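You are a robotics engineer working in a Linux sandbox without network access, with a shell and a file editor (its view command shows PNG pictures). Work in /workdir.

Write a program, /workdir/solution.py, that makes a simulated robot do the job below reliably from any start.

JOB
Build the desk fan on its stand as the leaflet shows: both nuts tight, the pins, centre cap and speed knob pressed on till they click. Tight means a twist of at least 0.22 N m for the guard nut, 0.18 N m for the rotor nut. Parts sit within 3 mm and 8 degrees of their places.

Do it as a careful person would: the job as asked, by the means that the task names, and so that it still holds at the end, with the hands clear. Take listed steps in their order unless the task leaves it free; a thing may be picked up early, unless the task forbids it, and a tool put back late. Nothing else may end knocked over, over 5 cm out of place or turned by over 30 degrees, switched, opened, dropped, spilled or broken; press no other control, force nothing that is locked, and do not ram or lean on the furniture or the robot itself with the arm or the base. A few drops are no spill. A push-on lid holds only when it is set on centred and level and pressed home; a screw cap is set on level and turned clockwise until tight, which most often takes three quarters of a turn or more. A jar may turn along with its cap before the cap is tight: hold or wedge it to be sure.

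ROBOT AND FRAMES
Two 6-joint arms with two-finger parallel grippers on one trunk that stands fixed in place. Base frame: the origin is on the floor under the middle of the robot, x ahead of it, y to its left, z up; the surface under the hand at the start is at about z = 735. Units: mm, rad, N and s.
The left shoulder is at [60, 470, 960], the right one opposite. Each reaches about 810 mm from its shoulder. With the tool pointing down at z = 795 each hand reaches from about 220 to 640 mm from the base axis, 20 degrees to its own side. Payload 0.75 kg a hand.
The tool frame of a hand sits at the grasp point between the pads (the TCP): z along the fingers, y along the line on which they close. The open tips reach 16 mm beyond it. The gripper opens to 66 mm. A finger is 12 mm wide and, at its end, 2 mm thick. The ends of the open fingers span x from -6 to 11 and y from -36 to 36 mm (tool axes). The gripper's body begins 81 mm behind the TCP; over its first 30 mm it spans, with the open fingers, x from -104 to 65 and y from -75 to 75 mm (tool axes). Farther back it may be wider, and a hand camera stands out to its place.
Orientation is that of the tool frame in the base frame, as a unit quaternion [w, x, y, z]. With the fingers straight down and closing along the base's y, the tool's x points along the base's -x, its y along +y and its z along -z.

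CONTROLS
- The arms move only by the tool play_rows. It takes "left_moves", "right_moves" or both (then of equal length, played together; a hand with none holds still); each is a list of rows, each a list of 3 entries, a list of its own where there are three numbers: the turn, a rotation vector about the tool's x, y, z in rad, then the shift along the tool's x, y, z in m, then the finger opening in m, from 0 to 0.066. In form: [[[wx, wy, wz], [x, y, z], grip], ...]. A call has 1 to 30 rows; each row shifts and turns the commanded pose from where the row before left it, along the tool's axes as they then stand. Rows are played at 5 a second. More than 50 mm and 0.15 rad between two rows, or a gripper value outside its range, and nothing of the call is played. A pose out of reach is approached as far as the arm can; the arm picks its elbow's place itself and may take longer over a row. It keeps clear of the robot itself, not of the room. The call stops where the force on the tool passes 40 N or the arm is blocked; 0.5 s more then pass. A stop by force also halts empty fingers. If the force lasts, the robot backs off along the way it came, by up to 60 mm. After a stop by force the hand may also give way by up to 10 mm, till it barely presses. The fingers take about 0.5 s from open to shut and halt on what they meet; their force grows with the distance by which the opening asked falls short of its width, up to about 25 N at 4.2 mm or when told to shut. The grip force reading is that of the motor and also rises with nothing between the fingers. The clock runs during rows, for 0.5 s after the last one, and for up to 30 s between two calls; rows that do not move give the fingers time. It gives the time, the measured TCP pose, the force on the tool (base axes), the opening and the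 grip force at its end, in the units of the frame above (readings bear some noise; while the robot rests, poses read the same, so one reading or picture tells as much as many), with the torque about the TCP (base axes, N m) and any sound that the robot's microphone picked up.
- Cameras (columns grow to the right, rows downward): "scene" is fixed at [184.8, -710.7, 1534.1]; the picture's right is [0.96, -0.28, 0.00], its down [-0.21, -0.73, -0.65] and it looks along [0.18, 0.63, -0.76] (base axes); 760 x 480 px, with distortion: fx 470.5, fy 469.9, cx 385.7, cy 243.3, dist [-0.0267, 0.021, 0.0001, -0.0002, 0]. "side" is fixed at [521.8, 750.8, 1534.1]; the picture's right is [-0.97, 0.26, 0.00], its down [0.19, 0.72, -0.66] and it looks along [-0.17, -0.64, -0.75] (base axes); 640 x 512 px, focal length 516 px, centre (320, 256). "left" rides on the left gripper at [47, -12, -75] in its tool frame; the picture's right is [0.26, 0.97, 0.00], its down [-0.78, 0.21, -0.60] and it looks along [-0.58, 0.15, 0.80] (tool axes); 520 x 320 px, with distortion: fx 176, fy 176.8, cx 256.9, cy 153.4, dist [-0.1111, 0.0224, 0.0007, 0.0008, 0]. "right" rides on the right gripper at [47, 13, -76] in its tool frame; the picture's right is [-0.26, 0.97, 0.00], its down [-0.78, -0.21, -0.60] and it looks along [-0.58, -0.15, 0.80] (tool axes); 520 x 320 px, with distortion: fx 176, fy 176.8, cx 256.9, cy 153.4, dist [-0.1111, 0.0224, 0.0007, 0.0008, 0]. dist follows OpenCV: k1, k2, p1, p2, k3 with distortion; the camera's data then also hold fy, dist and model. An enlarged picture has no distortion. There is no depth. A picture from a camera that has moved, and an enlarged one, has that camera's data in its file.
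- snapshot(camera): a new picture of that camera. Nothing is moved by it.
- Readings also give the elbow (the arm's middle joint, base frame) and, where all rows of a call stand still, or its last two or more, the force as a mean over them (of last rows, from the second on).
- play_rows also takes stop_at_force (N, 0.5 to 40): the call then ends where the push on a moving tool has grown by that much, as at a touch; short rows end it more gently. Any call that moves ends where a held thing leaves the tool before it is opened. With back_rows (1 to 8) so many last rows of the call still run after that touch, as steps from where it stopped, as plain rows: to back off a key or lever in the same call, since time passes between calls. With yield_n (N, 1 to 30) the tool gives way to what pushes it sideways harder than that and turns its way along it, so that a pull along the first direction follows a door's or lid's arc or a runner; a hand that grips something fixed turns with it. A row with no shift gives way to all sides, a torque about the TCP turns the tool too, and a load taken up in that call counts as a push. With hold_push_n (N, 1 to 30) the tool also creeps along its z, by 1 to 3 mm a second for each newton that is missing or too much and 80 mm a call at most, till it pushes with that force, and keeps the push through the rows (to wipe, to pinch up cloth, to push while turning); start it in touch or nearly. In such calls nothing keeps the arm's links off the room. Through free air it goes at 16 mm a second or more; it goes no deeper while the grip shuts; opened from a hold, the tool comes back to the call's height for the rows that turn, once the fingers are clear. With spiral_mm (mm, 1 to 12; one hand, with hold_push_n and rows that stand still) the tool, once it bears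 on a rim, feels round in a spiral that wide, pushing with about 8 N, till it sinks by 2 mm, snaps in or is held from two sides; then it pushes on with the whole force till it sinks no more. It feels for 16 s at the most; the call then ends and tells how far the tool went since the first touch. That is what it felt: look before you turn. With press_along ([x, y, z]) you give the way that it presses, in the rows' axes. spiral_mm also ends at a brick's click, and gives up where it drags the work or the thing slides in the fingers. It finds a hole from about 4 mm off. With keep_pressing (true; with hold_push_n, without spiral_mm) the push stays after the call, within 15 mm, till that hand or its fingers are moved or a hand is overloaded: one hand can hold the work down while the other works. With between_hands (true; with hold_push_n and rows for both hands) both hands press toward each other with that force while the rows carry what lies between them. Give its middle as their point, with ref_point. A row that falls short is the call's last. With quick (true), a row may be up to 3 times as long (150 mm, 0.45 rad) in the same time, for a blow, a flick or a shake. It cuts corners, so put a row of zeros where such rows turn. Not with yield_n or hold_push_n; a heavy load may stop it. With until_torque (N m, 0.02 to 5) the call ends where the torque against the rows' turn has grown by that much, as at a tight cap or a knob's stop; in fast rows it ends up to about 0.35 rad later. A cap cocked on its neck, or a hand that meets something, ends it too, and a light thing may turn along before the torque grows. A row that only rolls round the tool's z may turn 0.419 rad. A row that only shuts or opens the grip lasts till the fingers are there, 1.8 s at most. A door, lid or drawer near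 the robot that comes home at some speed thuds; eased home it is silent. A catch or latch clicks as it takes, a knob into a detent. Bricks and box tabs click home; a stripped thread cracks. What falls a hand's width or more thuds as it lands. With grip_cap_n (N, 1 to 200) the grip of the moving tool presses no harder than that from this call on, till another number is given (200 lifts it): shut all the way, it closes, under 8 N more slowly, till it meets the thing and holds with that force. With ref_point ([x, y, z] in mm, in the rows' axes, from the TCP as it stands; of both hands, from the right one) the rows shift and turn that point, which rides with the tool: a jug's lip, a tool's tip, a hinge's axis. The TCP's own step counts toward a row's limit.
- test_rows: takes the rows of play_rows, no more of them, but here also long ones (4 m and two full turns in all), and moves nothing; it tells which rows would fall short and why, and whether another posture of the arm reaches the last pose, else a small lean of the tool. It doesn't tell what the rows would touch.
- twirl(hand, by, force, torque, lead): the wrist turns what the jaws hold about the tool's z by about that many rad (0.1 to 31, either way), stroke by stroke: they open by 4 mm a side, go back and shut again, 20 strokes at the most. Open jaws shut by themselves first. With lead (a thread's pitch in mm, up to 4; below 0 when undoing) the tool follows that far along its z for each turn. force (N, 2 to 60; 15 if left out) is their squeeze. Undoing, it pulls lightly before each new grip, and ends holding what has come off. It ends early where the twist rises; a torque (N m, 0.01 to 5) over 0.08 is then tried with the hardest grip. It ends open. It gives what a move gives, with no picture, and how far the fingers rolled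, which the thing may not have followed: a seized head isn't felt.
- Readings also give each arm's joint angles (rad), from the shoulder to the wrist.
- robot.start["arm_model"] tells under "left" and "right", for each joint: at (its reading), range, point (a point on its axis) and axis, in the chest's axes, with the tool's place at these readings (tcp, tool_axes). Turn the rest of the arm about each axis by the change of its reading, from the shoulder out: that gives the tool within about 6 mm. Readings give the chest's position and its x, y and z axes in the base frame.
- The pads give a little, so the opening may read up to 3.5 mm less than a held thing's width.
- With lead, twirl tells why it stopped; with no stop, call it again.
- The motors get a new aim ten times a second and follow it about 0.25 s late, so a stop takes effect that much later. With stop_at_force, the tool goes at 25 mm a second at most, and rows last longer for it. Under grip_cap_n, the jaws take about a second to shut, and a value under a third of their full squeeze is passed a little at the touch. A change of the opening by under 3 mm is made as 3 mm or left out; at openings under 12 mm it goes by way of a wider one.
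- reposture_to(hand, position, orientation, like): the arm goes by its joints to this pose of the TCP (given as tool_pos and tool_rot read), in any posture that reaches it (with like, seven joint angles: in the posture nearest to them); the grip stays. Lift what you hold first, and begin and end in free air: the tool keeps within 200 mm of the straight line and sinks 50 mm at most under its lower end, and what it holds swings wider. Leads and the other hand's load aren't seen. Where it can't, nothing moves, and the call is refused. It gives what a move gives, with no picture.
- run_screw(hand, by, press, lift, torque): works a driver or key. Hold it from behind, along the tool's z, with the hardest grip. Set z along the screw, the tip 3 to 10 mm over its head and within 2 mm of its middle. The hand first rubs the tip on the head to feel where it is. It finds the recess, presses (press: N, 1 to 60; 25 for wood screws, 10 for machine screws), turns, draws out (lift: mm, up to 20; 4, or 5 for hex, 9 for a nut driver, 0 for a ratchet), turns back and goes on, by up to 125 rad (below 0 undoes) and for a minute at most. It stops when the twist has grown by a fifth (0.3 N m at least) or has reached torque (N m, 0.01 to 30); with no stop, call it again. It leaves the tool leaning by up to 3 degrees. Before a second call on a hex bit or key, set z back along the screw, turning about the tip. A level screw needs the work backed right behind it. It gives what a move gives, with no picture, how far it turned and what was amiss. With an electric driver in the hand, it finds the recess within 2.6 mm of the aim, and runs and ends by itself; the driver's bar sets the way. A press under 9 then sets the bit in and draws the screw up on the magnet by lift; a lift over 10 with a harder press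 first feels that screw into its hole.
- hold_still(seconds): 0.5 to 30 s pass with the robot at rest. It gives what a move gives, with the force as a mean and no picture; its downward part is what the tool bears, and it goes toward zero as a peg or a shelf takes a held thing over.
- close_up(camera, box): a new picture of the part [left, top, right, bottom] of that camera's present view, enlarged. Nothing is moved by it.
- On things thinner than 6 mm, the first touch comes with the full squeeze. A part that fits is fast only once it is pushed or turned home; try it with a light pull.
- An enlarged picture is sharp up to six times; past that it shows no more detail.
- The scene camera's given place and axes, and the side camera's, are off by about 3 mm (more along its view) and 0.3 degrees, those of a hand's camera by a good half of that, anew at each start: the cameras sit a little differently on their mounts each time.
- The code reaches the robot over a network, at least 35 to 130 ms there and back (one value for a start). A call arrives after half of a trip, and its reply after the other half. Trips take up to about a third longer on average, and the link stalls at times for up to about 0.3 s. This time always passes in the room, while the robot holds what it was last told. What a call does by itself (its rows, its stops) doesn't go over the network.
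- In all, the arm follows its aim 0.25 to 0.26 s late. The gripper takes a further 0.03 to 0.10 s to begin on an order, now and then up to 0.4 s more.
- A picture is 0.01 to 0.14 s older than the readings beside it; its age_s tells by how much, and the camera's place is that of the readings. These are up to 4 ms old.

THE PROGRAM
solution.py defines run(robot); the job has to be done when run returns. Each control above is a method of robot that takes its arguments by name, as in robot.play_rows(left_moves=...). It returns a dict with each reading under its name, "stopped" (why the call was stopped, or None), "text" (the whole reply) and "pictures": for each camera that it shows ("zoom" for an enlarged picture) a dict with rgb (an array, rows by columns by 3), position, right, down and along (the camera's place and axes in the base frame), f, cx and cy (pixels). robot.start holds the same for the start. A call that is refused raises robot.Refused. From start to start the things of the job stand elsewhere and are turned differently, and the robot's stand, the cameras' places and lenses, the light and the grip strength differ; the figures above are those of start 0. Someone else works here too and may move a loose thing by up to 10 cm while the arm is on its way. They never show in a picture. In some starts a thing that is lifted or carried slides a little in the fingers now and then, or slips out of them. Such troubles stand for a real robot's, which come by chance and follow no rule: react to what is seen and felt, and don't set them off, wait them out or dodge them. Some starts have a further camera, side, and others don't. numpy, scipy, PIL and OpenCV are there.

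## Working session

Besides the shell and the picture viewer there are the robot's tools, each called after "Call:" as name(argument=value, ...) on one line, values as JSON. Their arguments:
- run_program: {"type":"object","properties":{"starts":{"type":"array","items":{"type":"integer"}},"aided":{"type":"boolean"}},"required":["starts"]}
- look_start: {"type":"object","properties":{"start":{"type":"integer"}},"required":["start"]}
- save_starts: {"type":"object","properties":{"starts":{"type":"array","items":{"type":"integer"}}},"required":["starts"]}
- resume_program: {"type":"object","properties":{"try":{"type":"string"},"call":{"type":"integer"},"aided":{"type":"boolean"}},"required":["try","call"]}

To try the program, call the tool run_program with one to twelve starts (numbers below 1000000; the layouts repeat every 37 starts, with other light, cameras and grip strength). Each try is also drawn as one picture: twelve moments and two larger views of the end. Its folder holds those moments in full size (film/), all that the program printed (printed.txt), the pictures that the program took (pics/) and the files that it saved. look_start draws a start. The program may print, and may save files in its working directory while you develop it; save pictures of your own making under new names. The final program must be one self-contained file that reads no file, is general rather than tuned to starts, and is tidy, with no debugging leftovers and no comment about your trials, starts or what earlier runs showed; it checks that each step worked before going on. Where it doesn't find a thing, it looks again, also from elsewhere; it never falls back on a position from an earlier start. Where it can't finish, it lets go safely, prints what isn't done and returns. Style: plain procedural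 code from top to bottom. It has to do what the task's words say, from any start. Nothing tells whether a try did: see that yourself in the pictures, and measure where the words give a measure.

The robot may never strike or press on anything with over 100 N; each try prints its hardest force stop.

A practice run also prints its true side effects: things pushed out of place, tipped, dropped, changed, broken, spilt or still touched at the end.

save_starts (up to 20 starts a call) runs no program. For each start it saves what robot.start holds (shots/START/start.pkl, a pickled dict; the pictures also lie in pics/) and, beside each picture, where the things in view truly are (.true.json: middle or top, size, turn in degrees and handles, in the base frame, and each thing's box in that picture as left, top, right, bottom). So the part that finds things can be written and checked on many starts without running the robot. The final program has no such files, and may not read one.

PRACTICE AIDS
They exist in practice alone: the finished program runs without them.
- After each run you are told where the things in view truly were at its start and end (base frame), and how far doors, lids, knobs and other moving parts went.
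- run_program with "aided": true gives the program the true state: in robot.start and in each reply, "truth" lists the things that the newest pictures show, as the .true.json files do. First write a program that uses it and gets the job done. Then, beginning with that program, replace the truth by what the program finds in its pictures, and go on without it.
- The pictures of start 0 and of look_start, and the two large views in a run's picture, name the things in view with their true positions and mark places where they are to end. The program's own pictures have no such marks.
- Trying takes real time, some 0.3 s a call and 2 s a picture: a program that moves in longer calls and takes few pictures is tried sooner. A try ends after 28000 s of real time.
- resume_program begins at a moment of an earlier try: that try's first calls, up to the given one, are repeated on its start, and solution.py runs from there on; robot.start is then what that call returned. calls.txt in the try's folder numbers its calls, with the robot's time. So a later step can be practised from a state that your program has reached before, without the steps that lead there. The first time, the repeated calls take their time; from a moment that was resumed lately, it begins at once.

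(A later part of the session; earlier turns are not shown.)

Call:
run_program(starts=[186,187,189,194,195,199,200,203,11,192,201,198], aided=true)

```text
start 186: the program ran to its end; ended at 1452 s after 1454 calls; force stops 0; side effects: none; picture: runs/049_start186/film.png
truly, at the start (base frame, mm): fan stand middle [563.0, 6.0, 818.0], turned -94.0 degrees; rear guard middle [598.0, 239.0, 757.0], turned -178.0 degrees; brass spacer middle [421.0, 55.0, 740.0], turned 115.0 degrees; rotor hub middle [344.0, 97.0, 744.0], turned -32.0 degrees; fan blade middle [402.0, -40.0, 748.0], turned -60.0 degrees; fan blade middle [322.0, 224.0, 748.0], turned 57.0 degrees; fan blade middle [301.0, -136.0, 748.0], turned -115.0 degrees; fan blade middle [422.0, -185.0, 748.0], turned -120.0 degrees; hub cover middle [339.0, 381.0, 742.0], turned -36.0 degrees; front guard middle [571.0, -220.0, 768.0], turned 91.0 degrees; guard nut middle [411.0, 188.0, 741.0], turned 56.0 degrees; rotor nut middle [314.0, 519.0, 745.0], turned -102.0 degrees; guard pin middle [511.0, -406.0, 742.0], turned 23.0 degrees; guard pin middle [325.0, -52.0, 742.0], turned -45.0 degrees; guard pin middle [574.0, -95.0, 742.0], turned -106.0 degrees; guard pin middle [356.0, -207.0, 742.0], turned -86.0 degrees
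truly, at the end (base frame, mm): fan stand middle [357.0, 176.0, 818.0], turned 158.0 degrees; rear guard middle [344.0, 144.0, 852.0], turned 159.0 degrees; brass spacer middle [344.0, 144.0, 851.0], turned 130.0 degrees; rotor hub middle [344.0, 144.0, 865.0], turned -26.0 degrees; fan blade middle [305.0, 168.0, 873.0], turned 154.0 degrees; fan blade middle [383.0, 120.0, 873.0], turned -26.0 degrees; fan blade middle [368.0, 183.0, 873.0], turned 64.0 degrees; fan blade middle [320.0, 105.0, 873.0], turned -116.0 degrees; hub cover middle [343.0, 144.0, 881.0], turned 165.0 degrees; front guard middle [345.0, 144.0, 904.0], turned 70.0 degrees; guard nut middle [344.0, 144.0, 839.0], turned 38.0 degrees; rotor nut middle [344.0, 144.0, 899.0], turned -175.0 degrees; guard pin middle [303.0, 235.0, 880.0], turned 124.0 degrees; guard pin middle [436.0, 185.0, 881.0], turned 11.0 degrees; guard pin middle [386.0, 53.0, 881.0], turned -66.0 degrees; guard pin middle [253.0, 103.0, 881.0], turned -127.0 degrees
The fan is built.

start 187: the program ran to its end; ended at 281 s after 372 calls; force stops 0; side effects: none; picture: runs/049_start187/film.png
truly, at the start (base frame, mm): fan stand middle [624.0, 99.0, 818.0], turned -88.0 degrees; rear guard middle [638.0, 331.0, 757.0], turned -91.0 degrees; brass spacer middle [378.0, 455.0, 740.0], turned 153.0 degrees; rotor hub middle [400.0, 558.0, 744.0], turned -123.0 degrees; fan blade middle [483.0, -56.0, 748.0], turned -69.0 degrees; fan blade middle [414.0, 106.0, 748.0], turned -34.0 degrees; fan blade middle [393.0, -152.0, 748.0], turned 148.0 degrees; fan blade middle [484.0, -177.0, 748.0], turned -105.0 degrees; hub cover middle [434.0, 215.0, 742.0], turned 47.0 degrees; front guard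 middle [683.0, -150.0, 768.0], turned -10.0 degrees; guard nut middle [465.0, 341.0, 741.0], turned -19.0 degrees; rotor nut middle [476.0, 441.0, 745.0], turned -23.0 degrees; guard pin middle [558.0, -351.0, 742.0], turned 150.0 degrees; guard pin middle [391.0, -2.0, 742.0], turned 45.0 degrees; guard pin middle [550.0, -10.0, 742.0], turned 61.0 degrees; guard pin middle [608.0, -288.0, 742.0], turned 164.0 degrees
truly, at the end (base frame, mm): fan stand middle [623.0, 99.0, 818.0], turned -88.0 degrees; rear guard middle [658.0, 100.0, 852.0], turned -179.0 degrees; brass spacer middle [378.0, 455.0, 740.0], turned 153.0 degrees; rotor hub middle [400.0, 558.0, 744.0], turned -123.0 degrees; fan blade middle [483.0, -56.0, 748.0], turned -69.0 degrees; fan blade middle [414.0, 106.0, 748.0], turned -34.0 degrees; fan blade middle [393.0, -152.0, 748.0], turned 148.0 degrees; fan blade middle [484.0, -177.0, 748.0], turned -105.0 degrees; hub cover middle [434.0, 215.0, 742.0], turned 47.0 degrees; front guard middle [683.0, -150.0, 768.0], turned -10.0 degrees; guard nut middle [465.0, 341.0, 741.0], turned -19.0 degrees; rotor nut middle [476.0, 441.0, 745.0], turned -23.0 degrees; guard pin middle [558.0, -351.0, 742.0], turned 150.0 degrees; guard pin middle [391.0, -2.0, 742.0], turned 45.0 degrees; guard pin middle [566.0, -63.0, 742.0], turned -22.0 degrees; guard pin middle [608.0, -288.0, 742.0], turned 164.0 degrees
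Stopped because no way to bring the guard nut to its place. Not done: guard nut, spacer, hub, blade 1, blade 2, blade 3, blade 4, cover, rotor nut, front guard, pin 1, pin 2, pin 3, pin 4, cap.

start 189: the program ran to its end; ended at 1591 s after 1692 calls; force stops 0; side effects: none; picture: runs/049_start189/film.png
truly, at the start (base frame, mm): fan stand middle [500.0, 28.0, 818.0], turned 95.0 degrees; rear guard middle [672.0, 306.0, 757.0], turned -103.0 degrees; brass spacer middle [314.0, -29.0, 740.0], turned -163.0 degrees; rotor hub middle [300.0, 203.0, 744.0], turned -81.0 degrees; fan blade middle [291.0, -184.0, 748.0], turned 80.0 degrees; fan blade middle [386.0, -192.0, 748.0], turned -117.0 degrees; fan blade middle [301.0, -273.0, 748.0], turned 104.0 degrees; fan blade middle [327.0, 49.0, 748.0], turned -128.0 degrees; hub cover middle [394.0, 168.0, 742.0], turned -167.0 degrees; front guard middle [542.0, -205.0, 768.0], turned -179.0 degrees; guard nut middle [320.0, 130.0, 741.0], turned -90.0 degrees; rotor nut middle [275.0, 423.0, 745.0], turned 71.0 degrees; guard pin middle [469.0, -335.0, 742.0], turned -42.0 degrees; guard pin middle [327.0, -343.0, 742.0], turned -26.0 degrees; guard pin middle [402.0, -260.0, 742.0], turned 114.0 degrees; guard pin middle [346.0, -98.0, 742.0], turned 10.0 degrees
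truly, at the end (base frame, mm): fan stand middle [356.0, -24.0, 818.0], turned 178.0 degrees; rear guard middle [355.0, -59.0, 852.0], turned 178.0 degrees; brass spacer middle [355.0, -58.0, 851.0], turned -163.0 degrees; rotor hub middle [355.0, -59.0, 865.0], turned 174.0 degrees; fan blade middle [345.0, -104.0, 873.0], turned -97.0 degrees; fan blade middle [364.0, -13.0, 873.0], turned 86.0 degrees; fan blade middle [310.0, -49.0, 873.0], turned 173.0 degrees; fan blade middle [400.0, -67.0, 873.0], turned -4.0 degrees; hub cover middle [354.0, -59.0, 881.0], turned -140.0 degrees; front guard middle [356.0, -59.0, 904.0], turned 178.0 degrees; guard nut middle [355.0, -59.0, 839.0], turned -160.0 degrees; rotor nut middle [355.0, -59.0, 899.0], turned 92.0 degrees; guard pin middle [282.0, -127.0, 881.0], turned -165.0 degrees; guard pin middle [428.0, 9.0, 880.0], turned 74.0 degrees; guard pin middle [423.0, -132.0, 880.0], turned -53.0 degrees; guard pin middle [287.0, 14.0, 881.0], turned 154.0 degrees
The fan is built.

start 194: the program ran to its end; ended at 1683 s after 1832 calls; force stops 0; side effects: none; picture: runs/049_start194/film.png
truly, at the start (base frame, mm): fan stand middle [535.0, 23.0, 818.0], turned -13.0 degrees; rear guard middle [673.0, 284.0, 757.0], turned -176.0 degrees; brass spacer middle [409.0, -67.0, 740.0], turned -65.0 degrees; rotor hub middle [490.0, 313.0, 744.0], turned 31.0 degrees; fan blade middle [385.0, 1.0, 748.0], turned -19.0 degrees; fan blade middle [356.0, -301.0, 748.0], turned -21.0 degrees; fan blade middle [644.0, -409.0, 748.0], turned 1.0 degrees; fan blade middle [437.0, -217.0, 748.0], turned -114.0 degrees; hub cover middle [467.0, 218.0, 742.0], turned 153.0 degrees; front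 guard middle [599.0, -250.0, 768.0], turned -87.0 degrees; guard nut middle [401.0, 76.0, 741.0], turned 97.0 degrees; rotor nut middle [448.0, 410.0, 745.0], turned 32.0 degrees; guard pin middle [382.0, -121.0, 742.0], turned -51.0 degrees; guard pin middle [440.0, -277.0, 742.0], turned 2.0 degrees; guard pin middle [318.0, -380.0, 742.0], turned 106.0 degrees; guard pin middle [427.0, -332.0, 742.0], turned -113.0 degrees
truly, at the end (base frame, mm): fan stand middle [424.0, 110.0, 818.0], turned 72.0 degrees; rear guard middle [391.0, 120.0, 852.0], turned 71.0 degrees; brass spacer middle [391.0, 121.0, 851.0], turned -75.0 degrees; rotor hub middle [391.0, 121.0, 865.0], turned -22.0 degrees; fan blade middle [350.0, 142.0, 873.0], turned 158.0 degrees; fan blade middle [369.0, 80.0, 873.0], turned -112.0 degrees; fan blade middle [432.0, 100.0, 873.0], turned -21.0 degrees; fan blade middle [412.0, 162.0, 873.0], turned 69.0 degrees; hub cover middle [391.0, 121.0, 881.0], turned 146.0 degrees; front guard middle [390.0, 121.0, 904.0], turned -109.0 degrees; guard nut middle [391.0, 121.0, 839.0], turned 77.0 degrees; rotor nut middle [391.0, 121.0, 899.0], turned -30.0 degrees; guard pin middle [435.0, 30.0, 880.0], turned -73.0 degrees; guard pin middle [481.0, 164.0, 880.0], turned 97.0 degrees; guard pin middle [301.0, 77.0, 880.0], turned 19.0 degrees; guard pin middle [347.0, 210.0, 880.0], turned 59.0 degrees
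The fan is built.

start 195: the program ran to its end; ended at 1417 s after 1382 calls; force stops 0; side effects: none; picture: runs/049_start195/film.png
truly, at the start (base frame, mm): fan stand middle [495.0, -69.0, 818.0], turned 2.0 degrees; rear guard middle [541.0, 201.0, 757.0], turned -74.0 degrees; brass spacer middle [326.0, 283.0, 740.0], turned 39.0 degrees; rotor hub middle [345.0, -93.0, 744.0], turned -108.0 degrees; fan blade middle [325.0, -180.0, 748.0], turned -91.0 degrees; fan blade middle [383.0, -201.0, 748.0], turned -90.0 degrees; fan blade middle [288.0, -323.0, 748.0], turned -96.0 degrees; fan blade middle [396.0, -319.0, 748.0], turned -86.0 degrees; hub cover middle [318.0, 104.0, 742.0], turned -84.0 degrees; front guard middle [596.0, -398.0, 768.0], turned 100.0 degrees; guard nut middle [327.0, 7.0, 741.0], turned -45.0 degrees; rotor nut middle [390.0, 200.0, 745.0], turned 72.0 degrees; guard pin middle [323.0, -381.0, 742.0], turned 0.0 degrees; guard pin middle [466.0, -314.0, 742.0], turned -78.0 degrees; guard pin middle [415.0, -386.0, 742.0], turned -109.0 degrees; guard pin middle [256.0, -150.0, 742.0], turned -161.0 degrees
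truly, at the end (base frame, mm): fan stand middle [364.0, -3.0, 818.0], turned 101.0 degrees; rear guard middle [329.0, -10.0, 852.0], turned -80.0 degrees; brass spacer middle [329.0, -10.0, 851.0], turned 90.0 degrees; rotor hub middle [329.0, -10.0, 865.0], turned -83.0 degrees; fan blade middle [330.0, -56.0, 873.0], turned -83.0 degrees; fan blade middle [375.0, -10.0, 873.0], turned 6.0 degrees; fan blade middle [284.0, -10.0, 873.0], turned -174.0 degrees; fan blade middle [329.0, 36.0, 873.0], turned 96.0 degrees; hub cover middle [330.0, -10.0, 881.0], turned -69.0 degrees; front guard middle [329.0, -10.0, 904.0], turned -170.0 degrees; guard nut middle [329.0, -10.0, 839.0], turned -48.0 degrees; rotor nut middle [329.0, -10.0, 899.0], turned 120.0 degrees; guard pin middle [247.0, 48.0, 881.0], turned -136.0 degrees; guard pin middle [271.0, -92.0, 880.0], turned -94.0 degrees; guard pin middle [411.0, -68.0, 881.0], turned -50.0 degrees; guard pin middle [387.0, 72.0, 881.0], turned 40.0 degrees
The fan is built.

start 199: the program ran to its end; ended at 1633 s after 1586 calls; force stops 0; side effects: none; picture: runs/049_start199/film.png
truly, at the start (base frame, mm): fan stand middle [435.0, -72.0, 818.0], turned -169.0 degrees; rear guard middle [526.0, 201.0, 757.0], turned -90.0 degrees; brass spacer middle [346.0, 127.0, 740.0], turned -104.0 degrees; rotor hub middle [294.0, -119.0, 744.0], turned 173.0 degrees; fan blade middle [303.0, -264.0, 748.0], turned -90.0 degrees; fan blade middle [579.0, -115.0, 748.0], turned -3.0 degrees; fan blade middle [249.0, -371.0, 748.0], turned 118.0 degrees; fan blade middle [578.0, -432.0, 748.0], turned -33.0 degrees; hub cover middle [448.0, 376.0, 742.0], turned 18.0 degrees; front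 guard middle [485.0, -290.0, 768.0], turned -90.0 degrees; guard nut middle [297.0, 56.0, 741.0], turned -83.0 degrees; rotor nut middle [304.0, 116.0, 745.0], turned -3.0 degrees; guard pin middle [430.0, -465.0, 742.0], turned 138.0 degrees; guard pin middle [234.0, -230.0, 742.0], turned 158.0 degrees; guard pin middle [230.0, -143.0, 742.0], turned -105.0 degrees; guard pin middle [329.0, -380.0, 742.0], turned 49.0 degrees
truly, at the end (base frame, mm): fan stand middle [384.0, -90.0, 818.0], turned -171.0 degrees; rear guard middle [391.0, -125.0, 852.0], turned -81.0 degrees; brass spacer middle [389.0, -125.0, 851.0], turned -106.0 degrees; rotor hub middle [390.0, -125.0, 865.0], turned -175.0 degrees; fan blade middle [388.0, -171.0, 873.0], turned -86.0 degrees; fan blade middle [344.0, -125.0, 873.0], turned -174.0 degrees; fan blade middle [436.0, -126.0, 873.0], turned 4.0 degrees; fan blade middle [390.0, -79.0, 873.0], turned 96.0 degrees; hub cover middle [390.0, -126.0, 881.0], turned 34.0 degrees; front guard middle [391.0, -126.0, 904.0], turned -81.0 degrees; guard nut middle [390.0, -125.0, 839.0], turned -106.0 degrees; rotor nut middle [390.0, -125.0, 899.0], turned -27.0 degrees; guard pin middle [472.0, -183.0, 880.0], turned -65.0 degrees; guard pin middle [449.0, -44.0, 880.0], turned 100.0 degrees; guard pin middle [309.0, -67.0, 880.0], turned 68.0 degrees; guard pin middle [332.0, -207.0, 880.0], turned -95.0 degrees
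The fan is built.

start 200: the program ran to its end; ended at 1604 s after 1777 calls; force stops 0; side effects: none; picture: runs/049_start200/film.png
truly, at the start (base frame, mm): fan stand middle [585.0, 85.0, 818.0], turned -89.0 degrees; rear guard middle [628.0, 308.0, 757.0], turned -171.0 degrees; brass spacer middle [461.0, 235.0, 740.0], turned -13.0 degrees; rotor hub middle [370.0, 303.0, 744.0], turned -51.0 degrees; fan blade middle [409.0, -54.0, 748.0], turned -43.0 degrees; fan blade middle [345.0, 94.0, 748.0], turned 76.0 degrees; fan blade middle [356.0, -213.0, 748.0], turned 39.0 degrees; fan blade middle [438.0, -191.0, 748.0], turned -93.0 degrees; hub cover middle [555.0, 541.0, 742.0], turned -166.0 degrees; front guard middle [587.0, -154.0, 768.0], turned -92.0 degrees; guard nut middle [360.0, 465.0, 741.0], turned -11.0 degrees; rotor nut middle [703.0, 451.0, 745.0], turned 61.0 degrees; guard pin middle [331.0, -339.0, 742.0], turned -96.0 degrees; guard pin middle [413.0, 50.0, 742.0], turned -179.0 degrees; guard pin middle [396.0, 14.0, 742.0], turned -88.0 degrees; guard pin middle [450.0, 16.0, 742.0], turned -166.0 degrees
truly, at the end (base frame, mm): fan stand middle [401.0, 250.0, 818.0], turned 139.0 degrees; rear guard middle [378.0, 224.0, 852.0], turned 140.0 degrees; brass spacer middle [378.0, 225.0, 851.0], turned -38.0 degrees; rotor hub middle [377.0, 224.0, 865.0], turned -46.0 degrees; fan blade middle [414.0, 253.0, 873.0], turned 44.0 degrees; fan blade middle [349.0, 261.0, 873.0], turned 134.0 degrees; fan blade middle [341.0, 196.0, 873.0], turned -136.0 degrees; fan blade middle [406.0, 188.0, 873.0], turned -46.0 degrees; hub cover middle [377.0, 224.0, 881.0], turned 140.0 degrees; front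 guard middle [378.0, 224.0, 904.0], turned -130.0 degrees; guard nut middle [377.0, 224.0, 839.0], turned -55.0 degrees; rotor nut middle [377.0, 224.0, 899.0], turned -32.0 degrees; guard pin middle [369.0, 324.0, 880.0], turned 74.0 degrees; guard pin middle [477.0, 233.0, 880.0], turned 48.0 degrees; guard pin middle [387.0, 125.0, 880.0], turned -82.0 degrees; guard pin middle [278.0, 215.0, 881.0], turned -143.0 degrees
The fan is built.

start 203: the program ran to its end; ended at 1579 s after 1740 calls; force stops 0; side effects: none; picture: runs/049_start203/film.png
truly, at the start (base frame, mm): fan stand middle [586.0, 30.0, 818.0], turned -5.0 degrees; rear guard middle [552.0, 413.0, 757.0], turned 114.0 degrees; brass spacer middle [277.0, 318.0, 740.0], turned -82.0 degrees; rotor hub middle [369.0, 289.0, 744.0], turned 65.0 degrees; fan blade middle [377.0, 15.0, 748.0], turned -176.0 degrees; fan blade middle [392.0, 104.0, 748.0], turned 99.0 degrees; fan blade middle [457.0, -3.0, 748.0], turned 68.0 degrees; fan blade middle [336.0, -97.0, 748.0], turned 24.0 degrees; hub cover middle [360.0, 382.0, 742.0], turned 135.0 degrees; front guard middle [565.0, -277.0, 768.0], turned 82.0 degrees; guard nut middle [254.0, 182.0, 741.0], turned 127.0 degrees; rotor nut middle [357.0, 488.0, 745.0], turned 177.0 degrees; guard pin middle [432.0, -261.0, 742.0], turned 95.0 degrees; guard pin middle [517.0, -114.0, 742.0], turned -74.0 degrees; guard pin middle [380.0, -373.0, 742.0], turned -127.0 degrees; guard pin middle [305.0, -236.0, 742.0], turned -46.0 degrees
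truly, at the end (base frame, mm): fan stand middle [433.0, 68.0, 818.0], turned 64.0 degrees; rear guard middle [402.0, 84.0, 852.0], turned 65.0 degrees; brass spacer middle [402.0, 83.0, 851.0], turned 16.0 degrees; rotor hub middle [402.0, 83.0, 865.0], turned 60.0 degrees; fan blade middle [428.0, 121.0, 873.0], turned 62.0 degrees; fan blade middle [375.0, 46.0, 873.0], turned -121.0 degrees; fan blade middle [364.0, 110.0, 873.0], turned 151.0 degrees; fan blade middle [439.0, 56.0, 873.0], turned -31.0 degrees; hub cover middle [401.0, 84.0, 881.0], turned 100.0 degrees; front guard middle [401.0, 84.0, 904.0], turned 65.0 degrees; guard nut middle [402.0, 83.0, 839.0], turned -88.0 degrees; rotor nut middle [402.0, 83.0, 899.0], turned 111.0 degrees; guard pin middle [308.0, 50.0, 880.0], turned -166.0 degrees; guard pin middle [496.0, 118.0, 880.0], turned 43.0 degrees; guard pin middle [435.0, -10.0, 881.0], turned -99.0 degrees; guard pin middle [368.0, 178.0, 880.0], turned 125.0 degrees
The fan is built.

start 11: the program ran to its end; ended at 1687 s after 1552 calls; force stops 0; side effects: none; picture: runs/049_start11/film.png
truly, at the start (base frame, mm): fan stand middle [493.0, 45.0, 818.0], turned -98.0 degrees; rear guard middle [481.0, 404.0, 757.0], turned 3.0 degrees; brass spacer middle [288.0, 260.0, 740.0], turned 60.0 degrees; rotor hub middle [398.0, 265.0, 744.0], turned -86.0 degrees; fan blade middle [299.0, 94.0, 748.0], turned 62.0 degrees; fan blade middle [291.0, 7.0, 748.0], turned -10.0 degrees; fan blade middle [260.0, -167.0, 748.0], turned -162.0 degrees; fan blade middle [349.0, -186.0, 748.0], turned -90.0 degrees; hub cover middle [335.0, 353.0, 742.0], turned 173.0 degrees; front guard middle [510.0, -182.0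, 768.0], turned -161.0 degrees; guard nut middle [233.0, 197.0, 741.0], turned 167.0 degrees; rotor nut middle [240.0, 339.0, 745.0], turned 138.0 degrees; guard pin middle [494.0, -363.0, 742.0], turned 104.0 degrees; guard pin middle [329.0, -274.0, 742.0], turned 160.0 degrees; guard pin middle [434.0, -351.0, 742.0], turned -51.0 degrees; guard pin middle [220.0, 32.0, 742.0], turned 92.0 degrees
truly, at the end (base frame, mm): fan stand middle [373.0, 126.0, 818.0], turned 151.0 degrees; rear guard middle [356.0, 94.0, 852.0], turned -28.0 degrees; brass spacer middle [356.0, 95.0, 851.0], turned 153.0 degrees; rotor hub middle [356.0, 95.0, 865.0], turned -123.0 degrees; fan blade middle [320.0, 123.0, 873.0], turned 148.0 degrees; fan blade middle [392.0, 66.0, 873.0], turned -32.0 degrees; fan blade middle [384.0, 131.0, 873.0], turned 58.0 degrees; fan blade middle [327.0, 59.0, 873.0], turned -123.0 degrees; hub cover middle [356.0, 94.0, 881.0], turned 131.0 degrees; front guard middle [355.0, 94.0, 904.0], turned 152.0 degrees; guard nut middle [356.0, 95.0, 839.0], turned -99.0 degrees; rotor nut middle [356.0, 95.0, 899.0], turned -145.0 degrees; guard pin middle [451.0, 124.0, 880.0], turned 75.0 degrees; guard pin middle [261.0, 64.0, 880.0], turned -175.0 degrees; guard pin middle [326.0, 189.0, 881.0], turned 112.0 degrees; guard pin middle [386.0, -1.0, 880.0], turned -101.0 degrees
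The fan is built.

start 192: the program ran to its end; ended at 1576 s after 1610 calls; force stops 0; side effects: none; picture: runs/049_start192/film.png
truly, at the start (base frame, mm): fan stand middle [574.0, -161.0, 818.0], turned -77.0 degrees; rear guard middle [656.0, 176.0, 757.0], turned 112.0 degrees; brass spacer middle [336.0, -68.0, 740.0], turned 141.0 degrees; rotor hub middle [625.0, -18.0, 744.0], turned 131.0 degrees; fan blade middle [383.0, -149.0, 748.0], turned 56.0 degrees; fan blade middle [456.0, -314.0, 748.0], turned -164.0 degrees; fan blade middle [300.0, -440.0, 748.0], turned 68.0 degrees; fan blade middle [430.0, -425.0, 748.0], turned -85.0 degrees; hub cover middle [342.0, 98.0, 742.0], turned -51.0 degrees; front guard middle [586.0, -459.0, 768.0], turned 2.0 degrees; guard nut middle [260.0, -6.0, 741.0], turned 62.0 degrees; rotor nut middle [516.0, 18.0, 745.0], turned -13.0 degrees; guard pin middle [355.0, -255.0, 742.0], turned -176.0 degrees; guard pin middle [452.0, -486.0, 742.0], turned 11.0 degrees; guard pin middle [374.0, -468.0, 742.0], turned 39.0 degrees; guard pin middle [348.0, -505.0, 742.0], turned 176.0 degrees
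truly, at the end (base frame, mm): fan stand middle [364.0, -115.0, 818.0], turned -84.0 degrees; rear guard middle [399.0, -112.0, 852.0], turned 96.0 degrees; brass spacer middle [399.0, -111.0, 851.0], turned 68.0 degrees; rotor hub middle [399.0, -112.0, 865.0], turned 92.0 degrees; fan blade middle [402.0, -66.0, 873.0], turned 93.0 degrees; fan blade middle [353.0, -110.0, 873.0], turned -176.0 degrees; fan blade middle [445.0, -116.0, 873.0], turned 1.0 degrees; fan blade middle [396.0, -158.0, 873.0], turned -88.0 degrees; hub cover middle [399.0, -112.0, 881.0], turned -59.0 degrees; front guard middle [399.0, -111.0, 904.0], turned 6.0 degrees; guard nut middle [399.0, -112.0, 839.0], turned -47.0 degrees; rotor nut middle [399.0, -112.0, 899.0], turned -96.0 degrees; guard pin middle [462.0, -34.0, 880.0], turned 61.0 degrees; guard pin middle [336.0, -190.0, 880.0], turned -94.0 degrees; guard pin middle [321.0, -50.0, 880.0], turned 168.0 degrees; guard pin middle [477.0, -175.0, 880.0], turned -93.0 degrees
The fan is built.

start 201: the program ran to its end; ended at 1743 s after 1705 calls; force stops 0; side effects: none; picture: runs/049_start201/film.png
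truly, at the start (base frame, mm): fan stand middle [445.0, 36.0, 818.0], turned -92.0 degrees; rear guard middle [480.0, 280.0, 757.0], turned -90.0 degrees; brass spacer middle [315.0, 165.0, 740.0], turned 81.0 degrees; rotor hub middle [308.0, 248.0, 744.0], turned 84.0 degrees; fan blade middle [276.0, -83.0, 748.0], turned -122.0 degrees; fan blade middle [279.0, 9.0, 748.0], turned 70.0 degrees; fan blade middle [278.0, -226.0, 748.0], turned -78.0 degrees; fan blade middle [347.0, -224.0, 748.0], turned -95.0 degrees; hub cover middle [295.0, 342.0, 742.0], turned 40.0 degrees; front guard middle [531.0, -163.0, 768.0], turned -4.0 degrees; guard nut middle [308.0, 516.0, 741.0], turned 28.0 degrees; rotor nut middle [232.0, 169.0, 745.0], turned -76.0 degrees; guard pin middle [432.0, -293.0, 742.0], turned -134.0 degrees; guard pin middle [372.0, -111.0, 742.0], turned -18.0 degrees; guard pin middle [480.0, -350.0, 742.0], turned -17.0 degrees; guard pin middle [379.0, -67.0, 742.0], turned 161.0 degrees
truly, at the end (base frame, mm): fan stand middle [308.0, 23.0, 818.0], turned 173.0 degrees; rear guard middle [304.0, -12.0, 852.0], turned -96.0 degrees; brass spacer middle [304.0, -12.0, 851.0], turned 118.0 degrees; rotor hub middle [304.0, -11.0, 865.0], turned 169.0 degrees; fan blade middle [291.0, -56.0, 873.0], turned -100.0 degrees; fan blade middle [348.0, -25.0, 873.0], turned -11.0 degrees; fan blade middle [318.0, 32.0, 873.0], turned 78.0 degrees; fan blade middle [260.0, 1.0, 873.0], turned 171.0 degrees; hub cover middle [303.0, -11.0, 881.0], turned 109.0 degrees; front guard middle [304.0, -12.0, 904.0], turned -6.0 degrees; guard nut middle [304.0, -11.0, 839.0], turned -42.0 degrees; rotor nut middle [304.0, -11.0, 899.0], turned -78.0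 degrees; guard pin middle [227.0, -75.0, 880.0], turned -154.0 degrees; guard pin middle [241.0, 65.0, 880.0], turned -136.0 degrees; guard pin middle [367.0, -90.0, 880.0], turned -70.0 degrees; guard pin middle [382.0, 51.0, 881.0], turned 45.0 degrees
The fan is built.

start 198: the program ran to its end; ended at 1453 s after 1450 calls; force stops 0; side effects: none; picture: runs/049_start198/film.png
truly, at the start (base frame, mm): fan stand middle [358.0, 96.0, 818.0], turned 87.0 degrees; rear guard middle [538.0, 321.0, 757.0], turned -102.0 degrees; brass spacer middle [498.0, -29.0, 740.0], turned -122.0 degrees; rotor hub middle [345.0, 282.0, 744.0], turned -91.0 degrees; fan blade middle [342.0, -193.0, 748.0], turned 2.0 degrees; fan blade middle [626.0, 114.0, 748.0], turned -40.0 degrees; fan blade middle [623.0, 27.0, 748.0], turned -11.0 degrees; fan blade middle [535.0, 103.0, 748.0], turned 125.0 degrees; hub cover middle [499.0, 492.0, 742.0], turned 29.0 degrees; front guard middle [528.0, -160.0, 768.0], turned -93.0 degrees; guard nut middle [362.0, 497.0, 741.0], turned -154.0 degrees; rotor nut middle [281.0, 585.0, 745.0], turned 39.0 degrees; guard pin middle [338.0, -75.0, 742.0], turned -160.0 degrees; guard pin middle [281.0, -96.0, 742.0], turned 105.0 degrees; guard pin middle [400.0, -19.0, 742.0], turned 93.0 degrees; guard pin middle [558.0, -335.0, 742.0], turned 126.0 degrees
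truly, at the end (base frame, mm): fan stand middle [354.0, 100.0, 818.0], turned 86.0 degrees; rear guard middle [319.0, 103.0, 852.0], turned 177.0 degrees; brass spacer middle [319.0, 102.0, 851.0], turned -88.0 degrees; rotor hub middle [319.0, 103.0, 865.0], turned -98.0 degrees; fan blade middle [274.0, 113.0, 873.0], turned 173.0 degrees; fan blade middle [364.0, 93.0, 873.0], turned -6.0 degrees; fan blade middle [309.0, 58.0, 873.0], turned -96.0 degrees; fan blade middle [330.0, 147.0, 873.0], turned 83.0 degrees; hub cover middle [320.0, 102.0, 881.0], turned -33.0 degrees; front guard middle [318.0, 103.0, 904.0], turned -93.0 degrees; guard nut middle [319.0, 102.0, 839.0], turned 146.0 degrees; rotor nut middle [319.0, 102.0, 899.0], turned -54.0 degrees; guard pin middle [385.0, 28.0, 880.0], turned -55.0 degrees; guard pin middle [244.0, 36.0, 881.0], turned -161.0 degrees; guard pin middle [252.0, 178.0, 880.0], turned -178.0 degrees; guard pin middle [393.0, 169.0, 880.0], turned 19.0 degrees
The fan is built.
```

```bash
cd /workdir; dev/TT 049; grep -n -E "SITE|ASIDE|SLID|TROUBLE|=====" runs/049_start187/log.txt | head -60
```

```text
049_start11 [stand ] 51.8 c64 TROUBLE the blade 4 is not where it was
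049_start11 [spacer ] 620.4 c514 LOW -8.650565501425604
049_start11 [pin 2] 1401.4 c1281 LOW -13.558933647772733
049_start186 [blade 3] 673.2 c646 TROUBLE the blade 3 is not where it was
049_start187 [rear guard] 111.9 c119 TROUBLE the pin 2 is not where it was
049_start187 [guard nut] 184.4 c205 TROUBLE no way to bring the guard nut to its place
049_start187 [guard nut] 199.9 c230 TROUBLE no way to bring the guard nut to its place
049_start187 [guard nut] 211.8 c253 TROUBLE no way to bring the guard nut to its place
049_start187 [guard nut] 223.7 c276 TROUBLE no way to bring the guard nut to its place
049_start187 [guard nut] 235.4 c299 TROUBLE no way to bring the guard nut to its place
049_start187 [guard nut] 247.2 c322 TROUBLE no way to bring the guard nut to its place
049_start187 [guard nut] 258.8 c345 TROUBLE no way to bring the guard nut to its place
049_start187 [guard nut] 270.1 c368 TROUBLE no way to bring the guard nut to its place
049_start192 [pin 2] 1308.7 c1332 LOW -9.066925245524885
049_start194 [spacer ] 503.8 c472 TROUBLE the spacer is not where it was
049_start194 [blade 2] 769.6 c796 LOW -13.078524587752895
049_start194 [rotor nut] 988.2 c1092 LOW -12.073526505834025
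049_start194 [pin 1] 1279.9 c1369 LOW -10.405196933959814
049_start194 [pin 1] 1280.9 c1379 TROUBLE the pin 1 does not sit right
049_start195 [blade 3] 667.2 c673 LOW -10.303503951841321
049_start195 [pin 4] 1271.1 c1246 TROUBLE the pin 4 is not where it was
049_start198 [hub ] 443.4 c418 TROUBLE the hub is not where it was
049_start199 [stand ] 104.6 c97 < play_rows stopped in row 15 (right hand): the held thing left the tool
049_start199 [stand ] 104.6 c97 TROUBLE the right arm was stopped: stopped in row 15 (right hand): the held thing left the tool
049_start199 [stand ] 147.4 c136 TROUBLE the knob is not where it seemed to be
049_start199 [knob ] 266.6 c233 LOW -13.318271872331707
049_start199 [front guard] 1164.2 c1138 TROUBLE the right arm was stopped: stopped in row 8 (right hand): the held thing left the tool
049_start199 [pin 2] 1426.1 c1362 LOW -18.49699109825599
049_start200 [blade 4] 757.1 c834 TROUBLE the blade 4 is not where it was
049_start200 [pin 3] 1373.1 c1505 TROUBLE the pin 3 is not where it was
049_start201 [pin 3] 1392.6 c1428 TROUBLE the pin 3 is not where it was
049_start203 [pin 1] 1224.1 c1355 LOW -13.982644937184887
1:   0.0 c0 ===== stand
54:  45.4 c66 SITE [657.35  93.77] -88 -> [657.35  93.77] -88 cost [inf inf inf] [3.09]
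56:  45.4 c66 ===== knob
99:  98.5 c115 ===== rear guard
100:  98.5 c115 ASIDE pin 2 right cost 6.90 [450.  11. 741.]
104: 111.9 c119 TROUBLE the pin 2 is not where it was
164: 184.4 c205 ===== guard nut
166: 184.4 c205 TROUBLE no way to bring the guard nut to its place
188: 199.9 c230 TROUBLE no way to bring the guard nut to its place
210: 211.8 c253 TROUBLE no way to bring the guard nut to its place
232: 223.7 c276 TROUBLE no way to bring the guard nut to its place
254: 235.4 c299 TROUBLE no way to bring the guard nut to its place
276: 247.2 c322 TROUBLE no way to bring the guard nut to its place
298: 258.8 c345 TROUBLE no way to bring the guard nut to its place
320: 270.1 c368 TROUBLE no way to bring the guard nut to its place
```

```bash
cd /workdir; cat dev/src/75_site.py; cat dev/src/90_job.py
```

```text
# ---------------------------------------------------------------- a place to build in

POST, LUG = (0, -112.1), 100.0
NEAR = np.array([1, 1, 0, 0, 0, 100])  # weighs a turn of the stand against a shift
# kind: its height on the stand
SEATS = {"knob": 19.7, "rear guard": 94.6, "guard nut": 98.3, "spacer": 110.8, "hub": 120.9, "blade": 125,
         "cover": 139.2, "rotor nut": 153.8, "front guard": 134.3, "pin": 145.3, "cap": 195.3}


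def seats_for(kind):
    """Every pose, in the stand's frame, that a part of this kind may have on the fan."""
    quarters = np.array([upright(yaw=k * PI / 2) for k in range(4)])
    spins = np.array([upright(z=SEATS[kind], yaw=k * PI / 12) for k in range(24)])
    if kind == "pin":
        return (quarters[:, None] @ upright(yaw=PI / 4) @ upright(LUG) @ spins).reshape(-1, 4, 4)
    if kind in ROUND:
        return upright(*POST) @ spins if kind == "knob" else spins
    return quarters @ upright(17 * (kind == "blade"), 0, SEATS[kind])


def reach_costs(points, tilts=TILTS, rise=35):
    """For each hand, how awkward it is to bring the fingertips to the points."""
    costs = []
    for hand in HANDS:
        heading = np.arctan2(*(points - SHOULDER[hand]).T[1::-1])
        costs.append([arm_cost(hand, pointing(points + (0, 0, 15), heading, tilt * DEG), rise) for tilt in tilts])
    return np.min(costs, 1)


def loose_parts():
    return [name for name in parts() if NODES[name]["parent"] is None and name not in ("stand", "rack")]


def stages_to(sites):
    """The poses through which the stand slides to each of the sites."""
    here = where("stand")
    turns = wrap(np.arctan2(sites[:, 1, 0], sites[:, 0, 0]) - yaw_of(here))
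    return np.array([frame(here[:3, 3] + share * (sites - here)[:, :3, 3], about_z(yaw_of(here) + share * turns))
                     for share in np.arange(1, 7) / 6])


def sliding_costs(sites, grips):
    """How awkward it is to slide the stand with each hand, to each site and in each grip."""
    return np.array([arm_cost(hand, stages_to(sites)[:, :, None] @ grips, 20).max(0) for hand in HANDS])


def handover_costs(sites):
    """For the fan at each site, how awkward the best spot is at which the other hand can leave a part for the left
    and for the right one."""
    roomy = cv2.distanceTransform(JOB.ground, cv2.DIST_L2, 3)[::25, ::25] > 45
    spots = np.c_[GRID[::25, ::25][roomy], np.full(roomy.sum(), JOB.table)]
    cost = reach_costs(spots, TILTS[:4]) + reach_costs(spots, (0,))[::-1]
    spots, cost = spots[cost.min(0) < np.inf], cost[:, None, cost.min(0) < np.inf]
    wrists = [spots + 100 * unit((SHOULDER[hand] - spots) * (1, 1, 0)) for hand in HANDS]
    room = np.min([norm(sites[:, None, :3, 3] - points, axis=2) for points in [spots, *wrists]], 0)
    x, y = np.moveaxis(np.linalg.inv(sites)[:, :2] @ np.c_[spots, np.ones(len(spots))].T, 1, 0)
    blocked = (room < 130) | (abs(x) < 110) & (abs(y + 35) < 145)
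    return RELAY + np.where(blocked, np.inf, cost + 0.04 * np.maximum(175 - room, 0)).min(2, initial=15)


def site_costs(sites):
    """How hard it is to build the fan with its stand at each of these poses."""
    def at(x, y, z):
        return (sites @ (x, y, z, 1))[:, :3]

    placing = {"knob": reach_costs(at(*POST, 25), (0, 15)) + 0.1 * np.maximum(280 - at(*POST, 0)[:, 0], 0)}
    for k, (pin, blade) in enumerate(zip(names_of("pin"), names_of("blade"))):
        lug = np.array([sites @ upright(yaw=(k + 0.5) * PI / 2) @ tips_at((LUG, 0, 150), turn, -45 * DEG)
                        for turn in (-0.3, 0, 0.3)])
        slot = np.array([sites @ upright(yaw=k * PI / 2) @ tips_at((17, 0, 143), 0, tilt * DEG) for tilt in (-15, -28)])
        placing[pin] = np.array([arm_cost(hand, lug, 45).min(0) for hand in HANDS])
        placing[blade] = np.minimum([arm_cost(hand, slot, 45).min(0) for hand in HANDS],
                                    reach_costs(at(*about_z(k * PI / 2) @ (17, 0, 143)), (0,), 45))
    on_shaft, handover = 1.5 * reach_costs(at(0, 0, 130), rise=80), handover_costs(sites)
    total = 3 * (reach_costs(at(0, 0, 102), (0,), 110) + reach_costs(at(0, 0, 158), (0,), 50)).min(0)  # the screwing
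    back = np.linalg.inv(stages_to(sites))
    for name in loose_parts():
        kind, outline = NODES[name]["kind"], apply(where(name), skin_of(shape_of(name))[::8])
        taking = np.minimum(reach_costs(outline.mean(0, keepdims=True)), 99)
        near = back[:, :, :2] @ np.c_[outline, np.ones(len(outline))].T
        under = ((abs(near[:, :, 0]) < 80) & (abs(near[:, :, 1] + 35) < 113)).any((0, 2))
        beside = norm(near[-1].mean(-1), axis=1) < 165 * (kind not in ("knob", "rear guard"))
        in_the_way = (under | beside) * RELAY * (4 if kind.endswith("guard") else 1)
        passing = handover * (3 if kind.endswith("guard") else 1)
        fetching = np.maximum(np.minimum(taking - taking.min(), passing), in_the_way)
        total = total + (placing.get(name, on_shaft) + fetching).min(0)
    return total


def choose_site():
    """Where the stand should be: where it is, unless another place is much easier."""
    here = where("stand")
    x, y, yaw = np.mgrid[JOB.edge + 55:600:20, -280:281:20, 0:2 * PI - 0.01:PI / 12].reshape(3, -1)
    sites = frame(np.c_[x, y, 0 * x + JOB.table], about_z(yaw))
    free = JOB.ground.copy()
    if "rack" in NODES:
        cv2.fillConvexPoly(free, footprint(SHAPES["rack"], where("rack")), 0)
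    foot = stages_to(sites)[1:, :, :2] @ np.c_[SHAPES["stand"]["edges"][:20, :3], np.ones(20)].T
    u, v = np.moveaxis(np.clip(np.int32(foot - CORNER[:, None]), 0, (CELL * CELLS - 1)[:, None]), 2, 0)
    sites = np.r_[[here], sites[(cv2.distanceTransform(free, cv2.DIST_L2, 3)[u, v] > 12).all((0, 2))]]
    cost = site_costs(sites) + 4 * (np.arange(len(sites)) > 0) + 0.003 * norm((sites - here)[:, :3, 3], axis=1)
    cost += 0.5 * norm((sites - here)[:, :3, 0], axis=1)
    grips, _, _, taking = taking_costs("stand", standing("stand"))
    best = np.argsort(cost)[:300]
    sliding = sliding_costs(sites[best], grips) + taking
    choice = best[np.argmin(cost[best] + sliding.min((0, 2)) * (best > 0))]
    say("SITE", here[:2, 3], round(yaw_of(here) / DEG), "->", sites[choice][:2, 3], round(yaw_of(sites[choice]) / DEG), "cost", np.array([cost[choice], cost[0], cost.min()]), sliding.min((0, 2))[best == choice])  # dev
    return sites[choice], choice > 0


def in_the_way(name, planned, margin):
    """Whether the part stands where the planned things are to be, or could not be taken from beside the fan."""
    skin = apply(where(name), skin_of(shape_of(name)))
    swept = np.concatenate([skin * (1, 1, 0) + (0, 0, JOB.table + z) for z in (10, 100, 115, 135)])
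    if min(distances(shape, apply(inv(X), swept)).min() for shape, X in planned) < margin:
        return True
    later = taking_costs(name, standing(name, "stand") + planned[:3])[3].min()
    return later > max(taking_costs(name, standing(name))[3].min() + 1, 1.8)


def make_room(names, planned, margin):
    """Puts aside those of the parts that are in the way of the planned things."""
    site = JOB.planned[0][1]
    for name in sorted(names, key=lambda n: norm(where(n)[:3, 3] - site[:3, 3])):
        set_upright(name)
        if in_the_way(name, planned, margin):
            kind = NODES[name]["kind"]
            way = plan(name, site @ seats_for(kind), 60, kind in TIGHT, aside=True)
            say("ASIDE", name, way["hand"], "cost %.2f" % way["cost"], way["goal"][:3, 3].round())  # dev
            if way["cost"] < np.inf:
                take(name, way)
                put_down(way["hand"], name, way["goal"])


def plan_fan(site):
    JOB.planned = [(SHAPES["stand"], site)] + [(SHAPES[kind], site @ seats_for(kind)[0])
                                               for kind in ("rear guard", "front guard")]


def slide_stand(site):
    """The stand is too heavy for one hand to carry, so it slides over the table, pulled up a little."""
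    way = easiest_grip("stand", lambda grips: sliding_costs(site[None], grips))
    hand = way["hand"]
    grasp("stand", way)
    for _ in range(4):
        poses = [raised(X @ way["grip"], 7) for X in between(where("stand"), site, 5)]
        stopped = lead(hand, path_through(hand, poses), rest=2)["stopped"]
        if not stopped or ARMS[hand]["width"] < way["width"] - 7:
            break
    state(hand, "slid")  # dev
    bear(hand, 0)
    set_fingers(hand, way["opening"], 3)
    let_go(hand, "stand", None, 0)
    loosen("stand", spread((4, 4, 4), (3, 3, 6)))
    rest_on_table("stand")
    look_at_fan([*fixed_cameras(), hand])


def place_stand():
    site, elsewhere = choose_site()
    for _ in range(3 * elsewhere):
        plan_fan(site)
        JOB.planned += [(SHAPES["stand"], X) for X in stages_to(site[None])[:, 0]]
        make_room(loose_parts(), JOB.planned[:1] * 3 + JOB.planned[3:], 15)
        slide_stand(site)
        say("SLID", gap(where("stand"), site))  # dev
        if norm(gap(where("stand"), site) * NEAR) < 14:
            break
    plan_fan(where("stand"))


# ---------------------------------------------------------------- when a step fails

def is_fast(name):
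    """Whether the part cannot be lifted off where it is."""
    if name in TIGHT:
        aside, high, _ = off_seat(name)
        return aside < 6 and -6 < high < 7.5
    return name == "stand" or JOB.clicks > 0


def is_at_its_place(name):
    return FITS[NODES[name]["kind"]][0] in ["stand", *mounted()] and off_seat(name)[0] < 15


def set_down(hand, name):
    """Puts what the hand holds on the table, the way it rested before; failing that, lowers it there as it is."""
    for X, leave in ((NODES[name]["rest"], put_down), (lowered(NODES[name]["kind"], where(name)), lower)):
        spot = spot_for(hand, name, X)
        if spot is not None:
            return leave(hand, name, spot)
    raise Trouble(f"no room to put the {name} down")


def free_hands():
    """Sets down what the hands still hold and draws them back."""
    for hand in HANDS:
        name = held_by(hand)
        bear(hand, 0)
        if name and not is_fast(name) and ARMS[hand]["width"] > 1:
            draw_up(hand, 40)
            if ARMS[hand]["width"] > 1:
                set_down(hand, name)
        name = held_by(hand)
        set_fingers(hand, min(ARMS[hand]["width"] + 12, 66), 3)
        if name and is_fast(name):
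            hang(name, None if name == "stand" else FITS[NODES[name]["kind"]][0])
        elif name and is_at_its_place(name):
            suppose_in_place(name, None)
        elif name:
            del NODES[name]
        if not is_parked(hand):
            draw_up(hand, 60)
    for hand in HANDS:
        park(hand)


def take_stock():
    """Looks whether the stand and the parts on the table are where they were, and searches for those that are not."""
    look_at_fan(fixed_cameras())
    gone = [name for name in loose_parts() if where(name)[2, 3] < JOB.table + 15
            and not any(look(camera, name, least=0.65) for camera in fixed_cameras())]
    gone += [name for name in STEPS if name not in NODES]
    say("GONE", gone)  # dev
    if gone:
        find(gone)


def attempt(step, name):
    """Does the step; after any trouble it clears the hands, looks around and begins the step anew."""
    last, JOB.clicks, JOB.mirages = None, 0, []
    for _ in range(8):
        try:
            if last:
                free_hands()
            if last and JOB.ground is not None:
                take_stock()
            return step(name)
        except Exception as trouble:
            say("TROUBLE", trouble if isinstance(trouble, Trouble) else traceback.format_exc())  # dev
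            last = trouble
            JOB.tried += [(hand, where(hand)) for hand in HANDS]
    raise Trouble(last)


# ---------------------------------------------------------------- the job

STEPS = [name for kind in ("stand", *SEATS) for name in names_of(kind)]  # the leaflet's order


def carry_out(name):
    if JOB.ground is None:
        survey()
        checkpoint("survey")  # dev
    if name == "stand" or name in STEPS[:3] and norm(gap(where("stand"), JOB.planned[0][1]) * NEAR) > 35:
        place_stand()
    if name == "stand":
        return
    if name not in NODES and find([name]):
        raise Trouble(f"could not find the {name}")
    if JOB.clicks:
        return suppose_in_place(name, FITS[NODES[name]["kind"]][0])
    if name == "rear guard":
        plan_fan(where("stand"))
        make_room([other for other in loose_parts() if other != name], JOB.planned, 25)
    (screw_on if name in TIGHT else fit_on)(name)


def run(robot):
    begin(robot)
    for done, name in enumerate(STEPS):
        try:
            say("=====", name)  # dev
            attempt(carry_out, name)
            checkpoint(name)  # dev
        except Trouble as trouble:
            print(f"Stopped because {trouble}. Not done: {', '.join(STEPS[done:])}.")
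            break
    else:
        print("The fan is built.")
    try:
        free_hands()
    except Exception as trouble:
        print(f"The hands could not be drawn back: {trouble}.")
```

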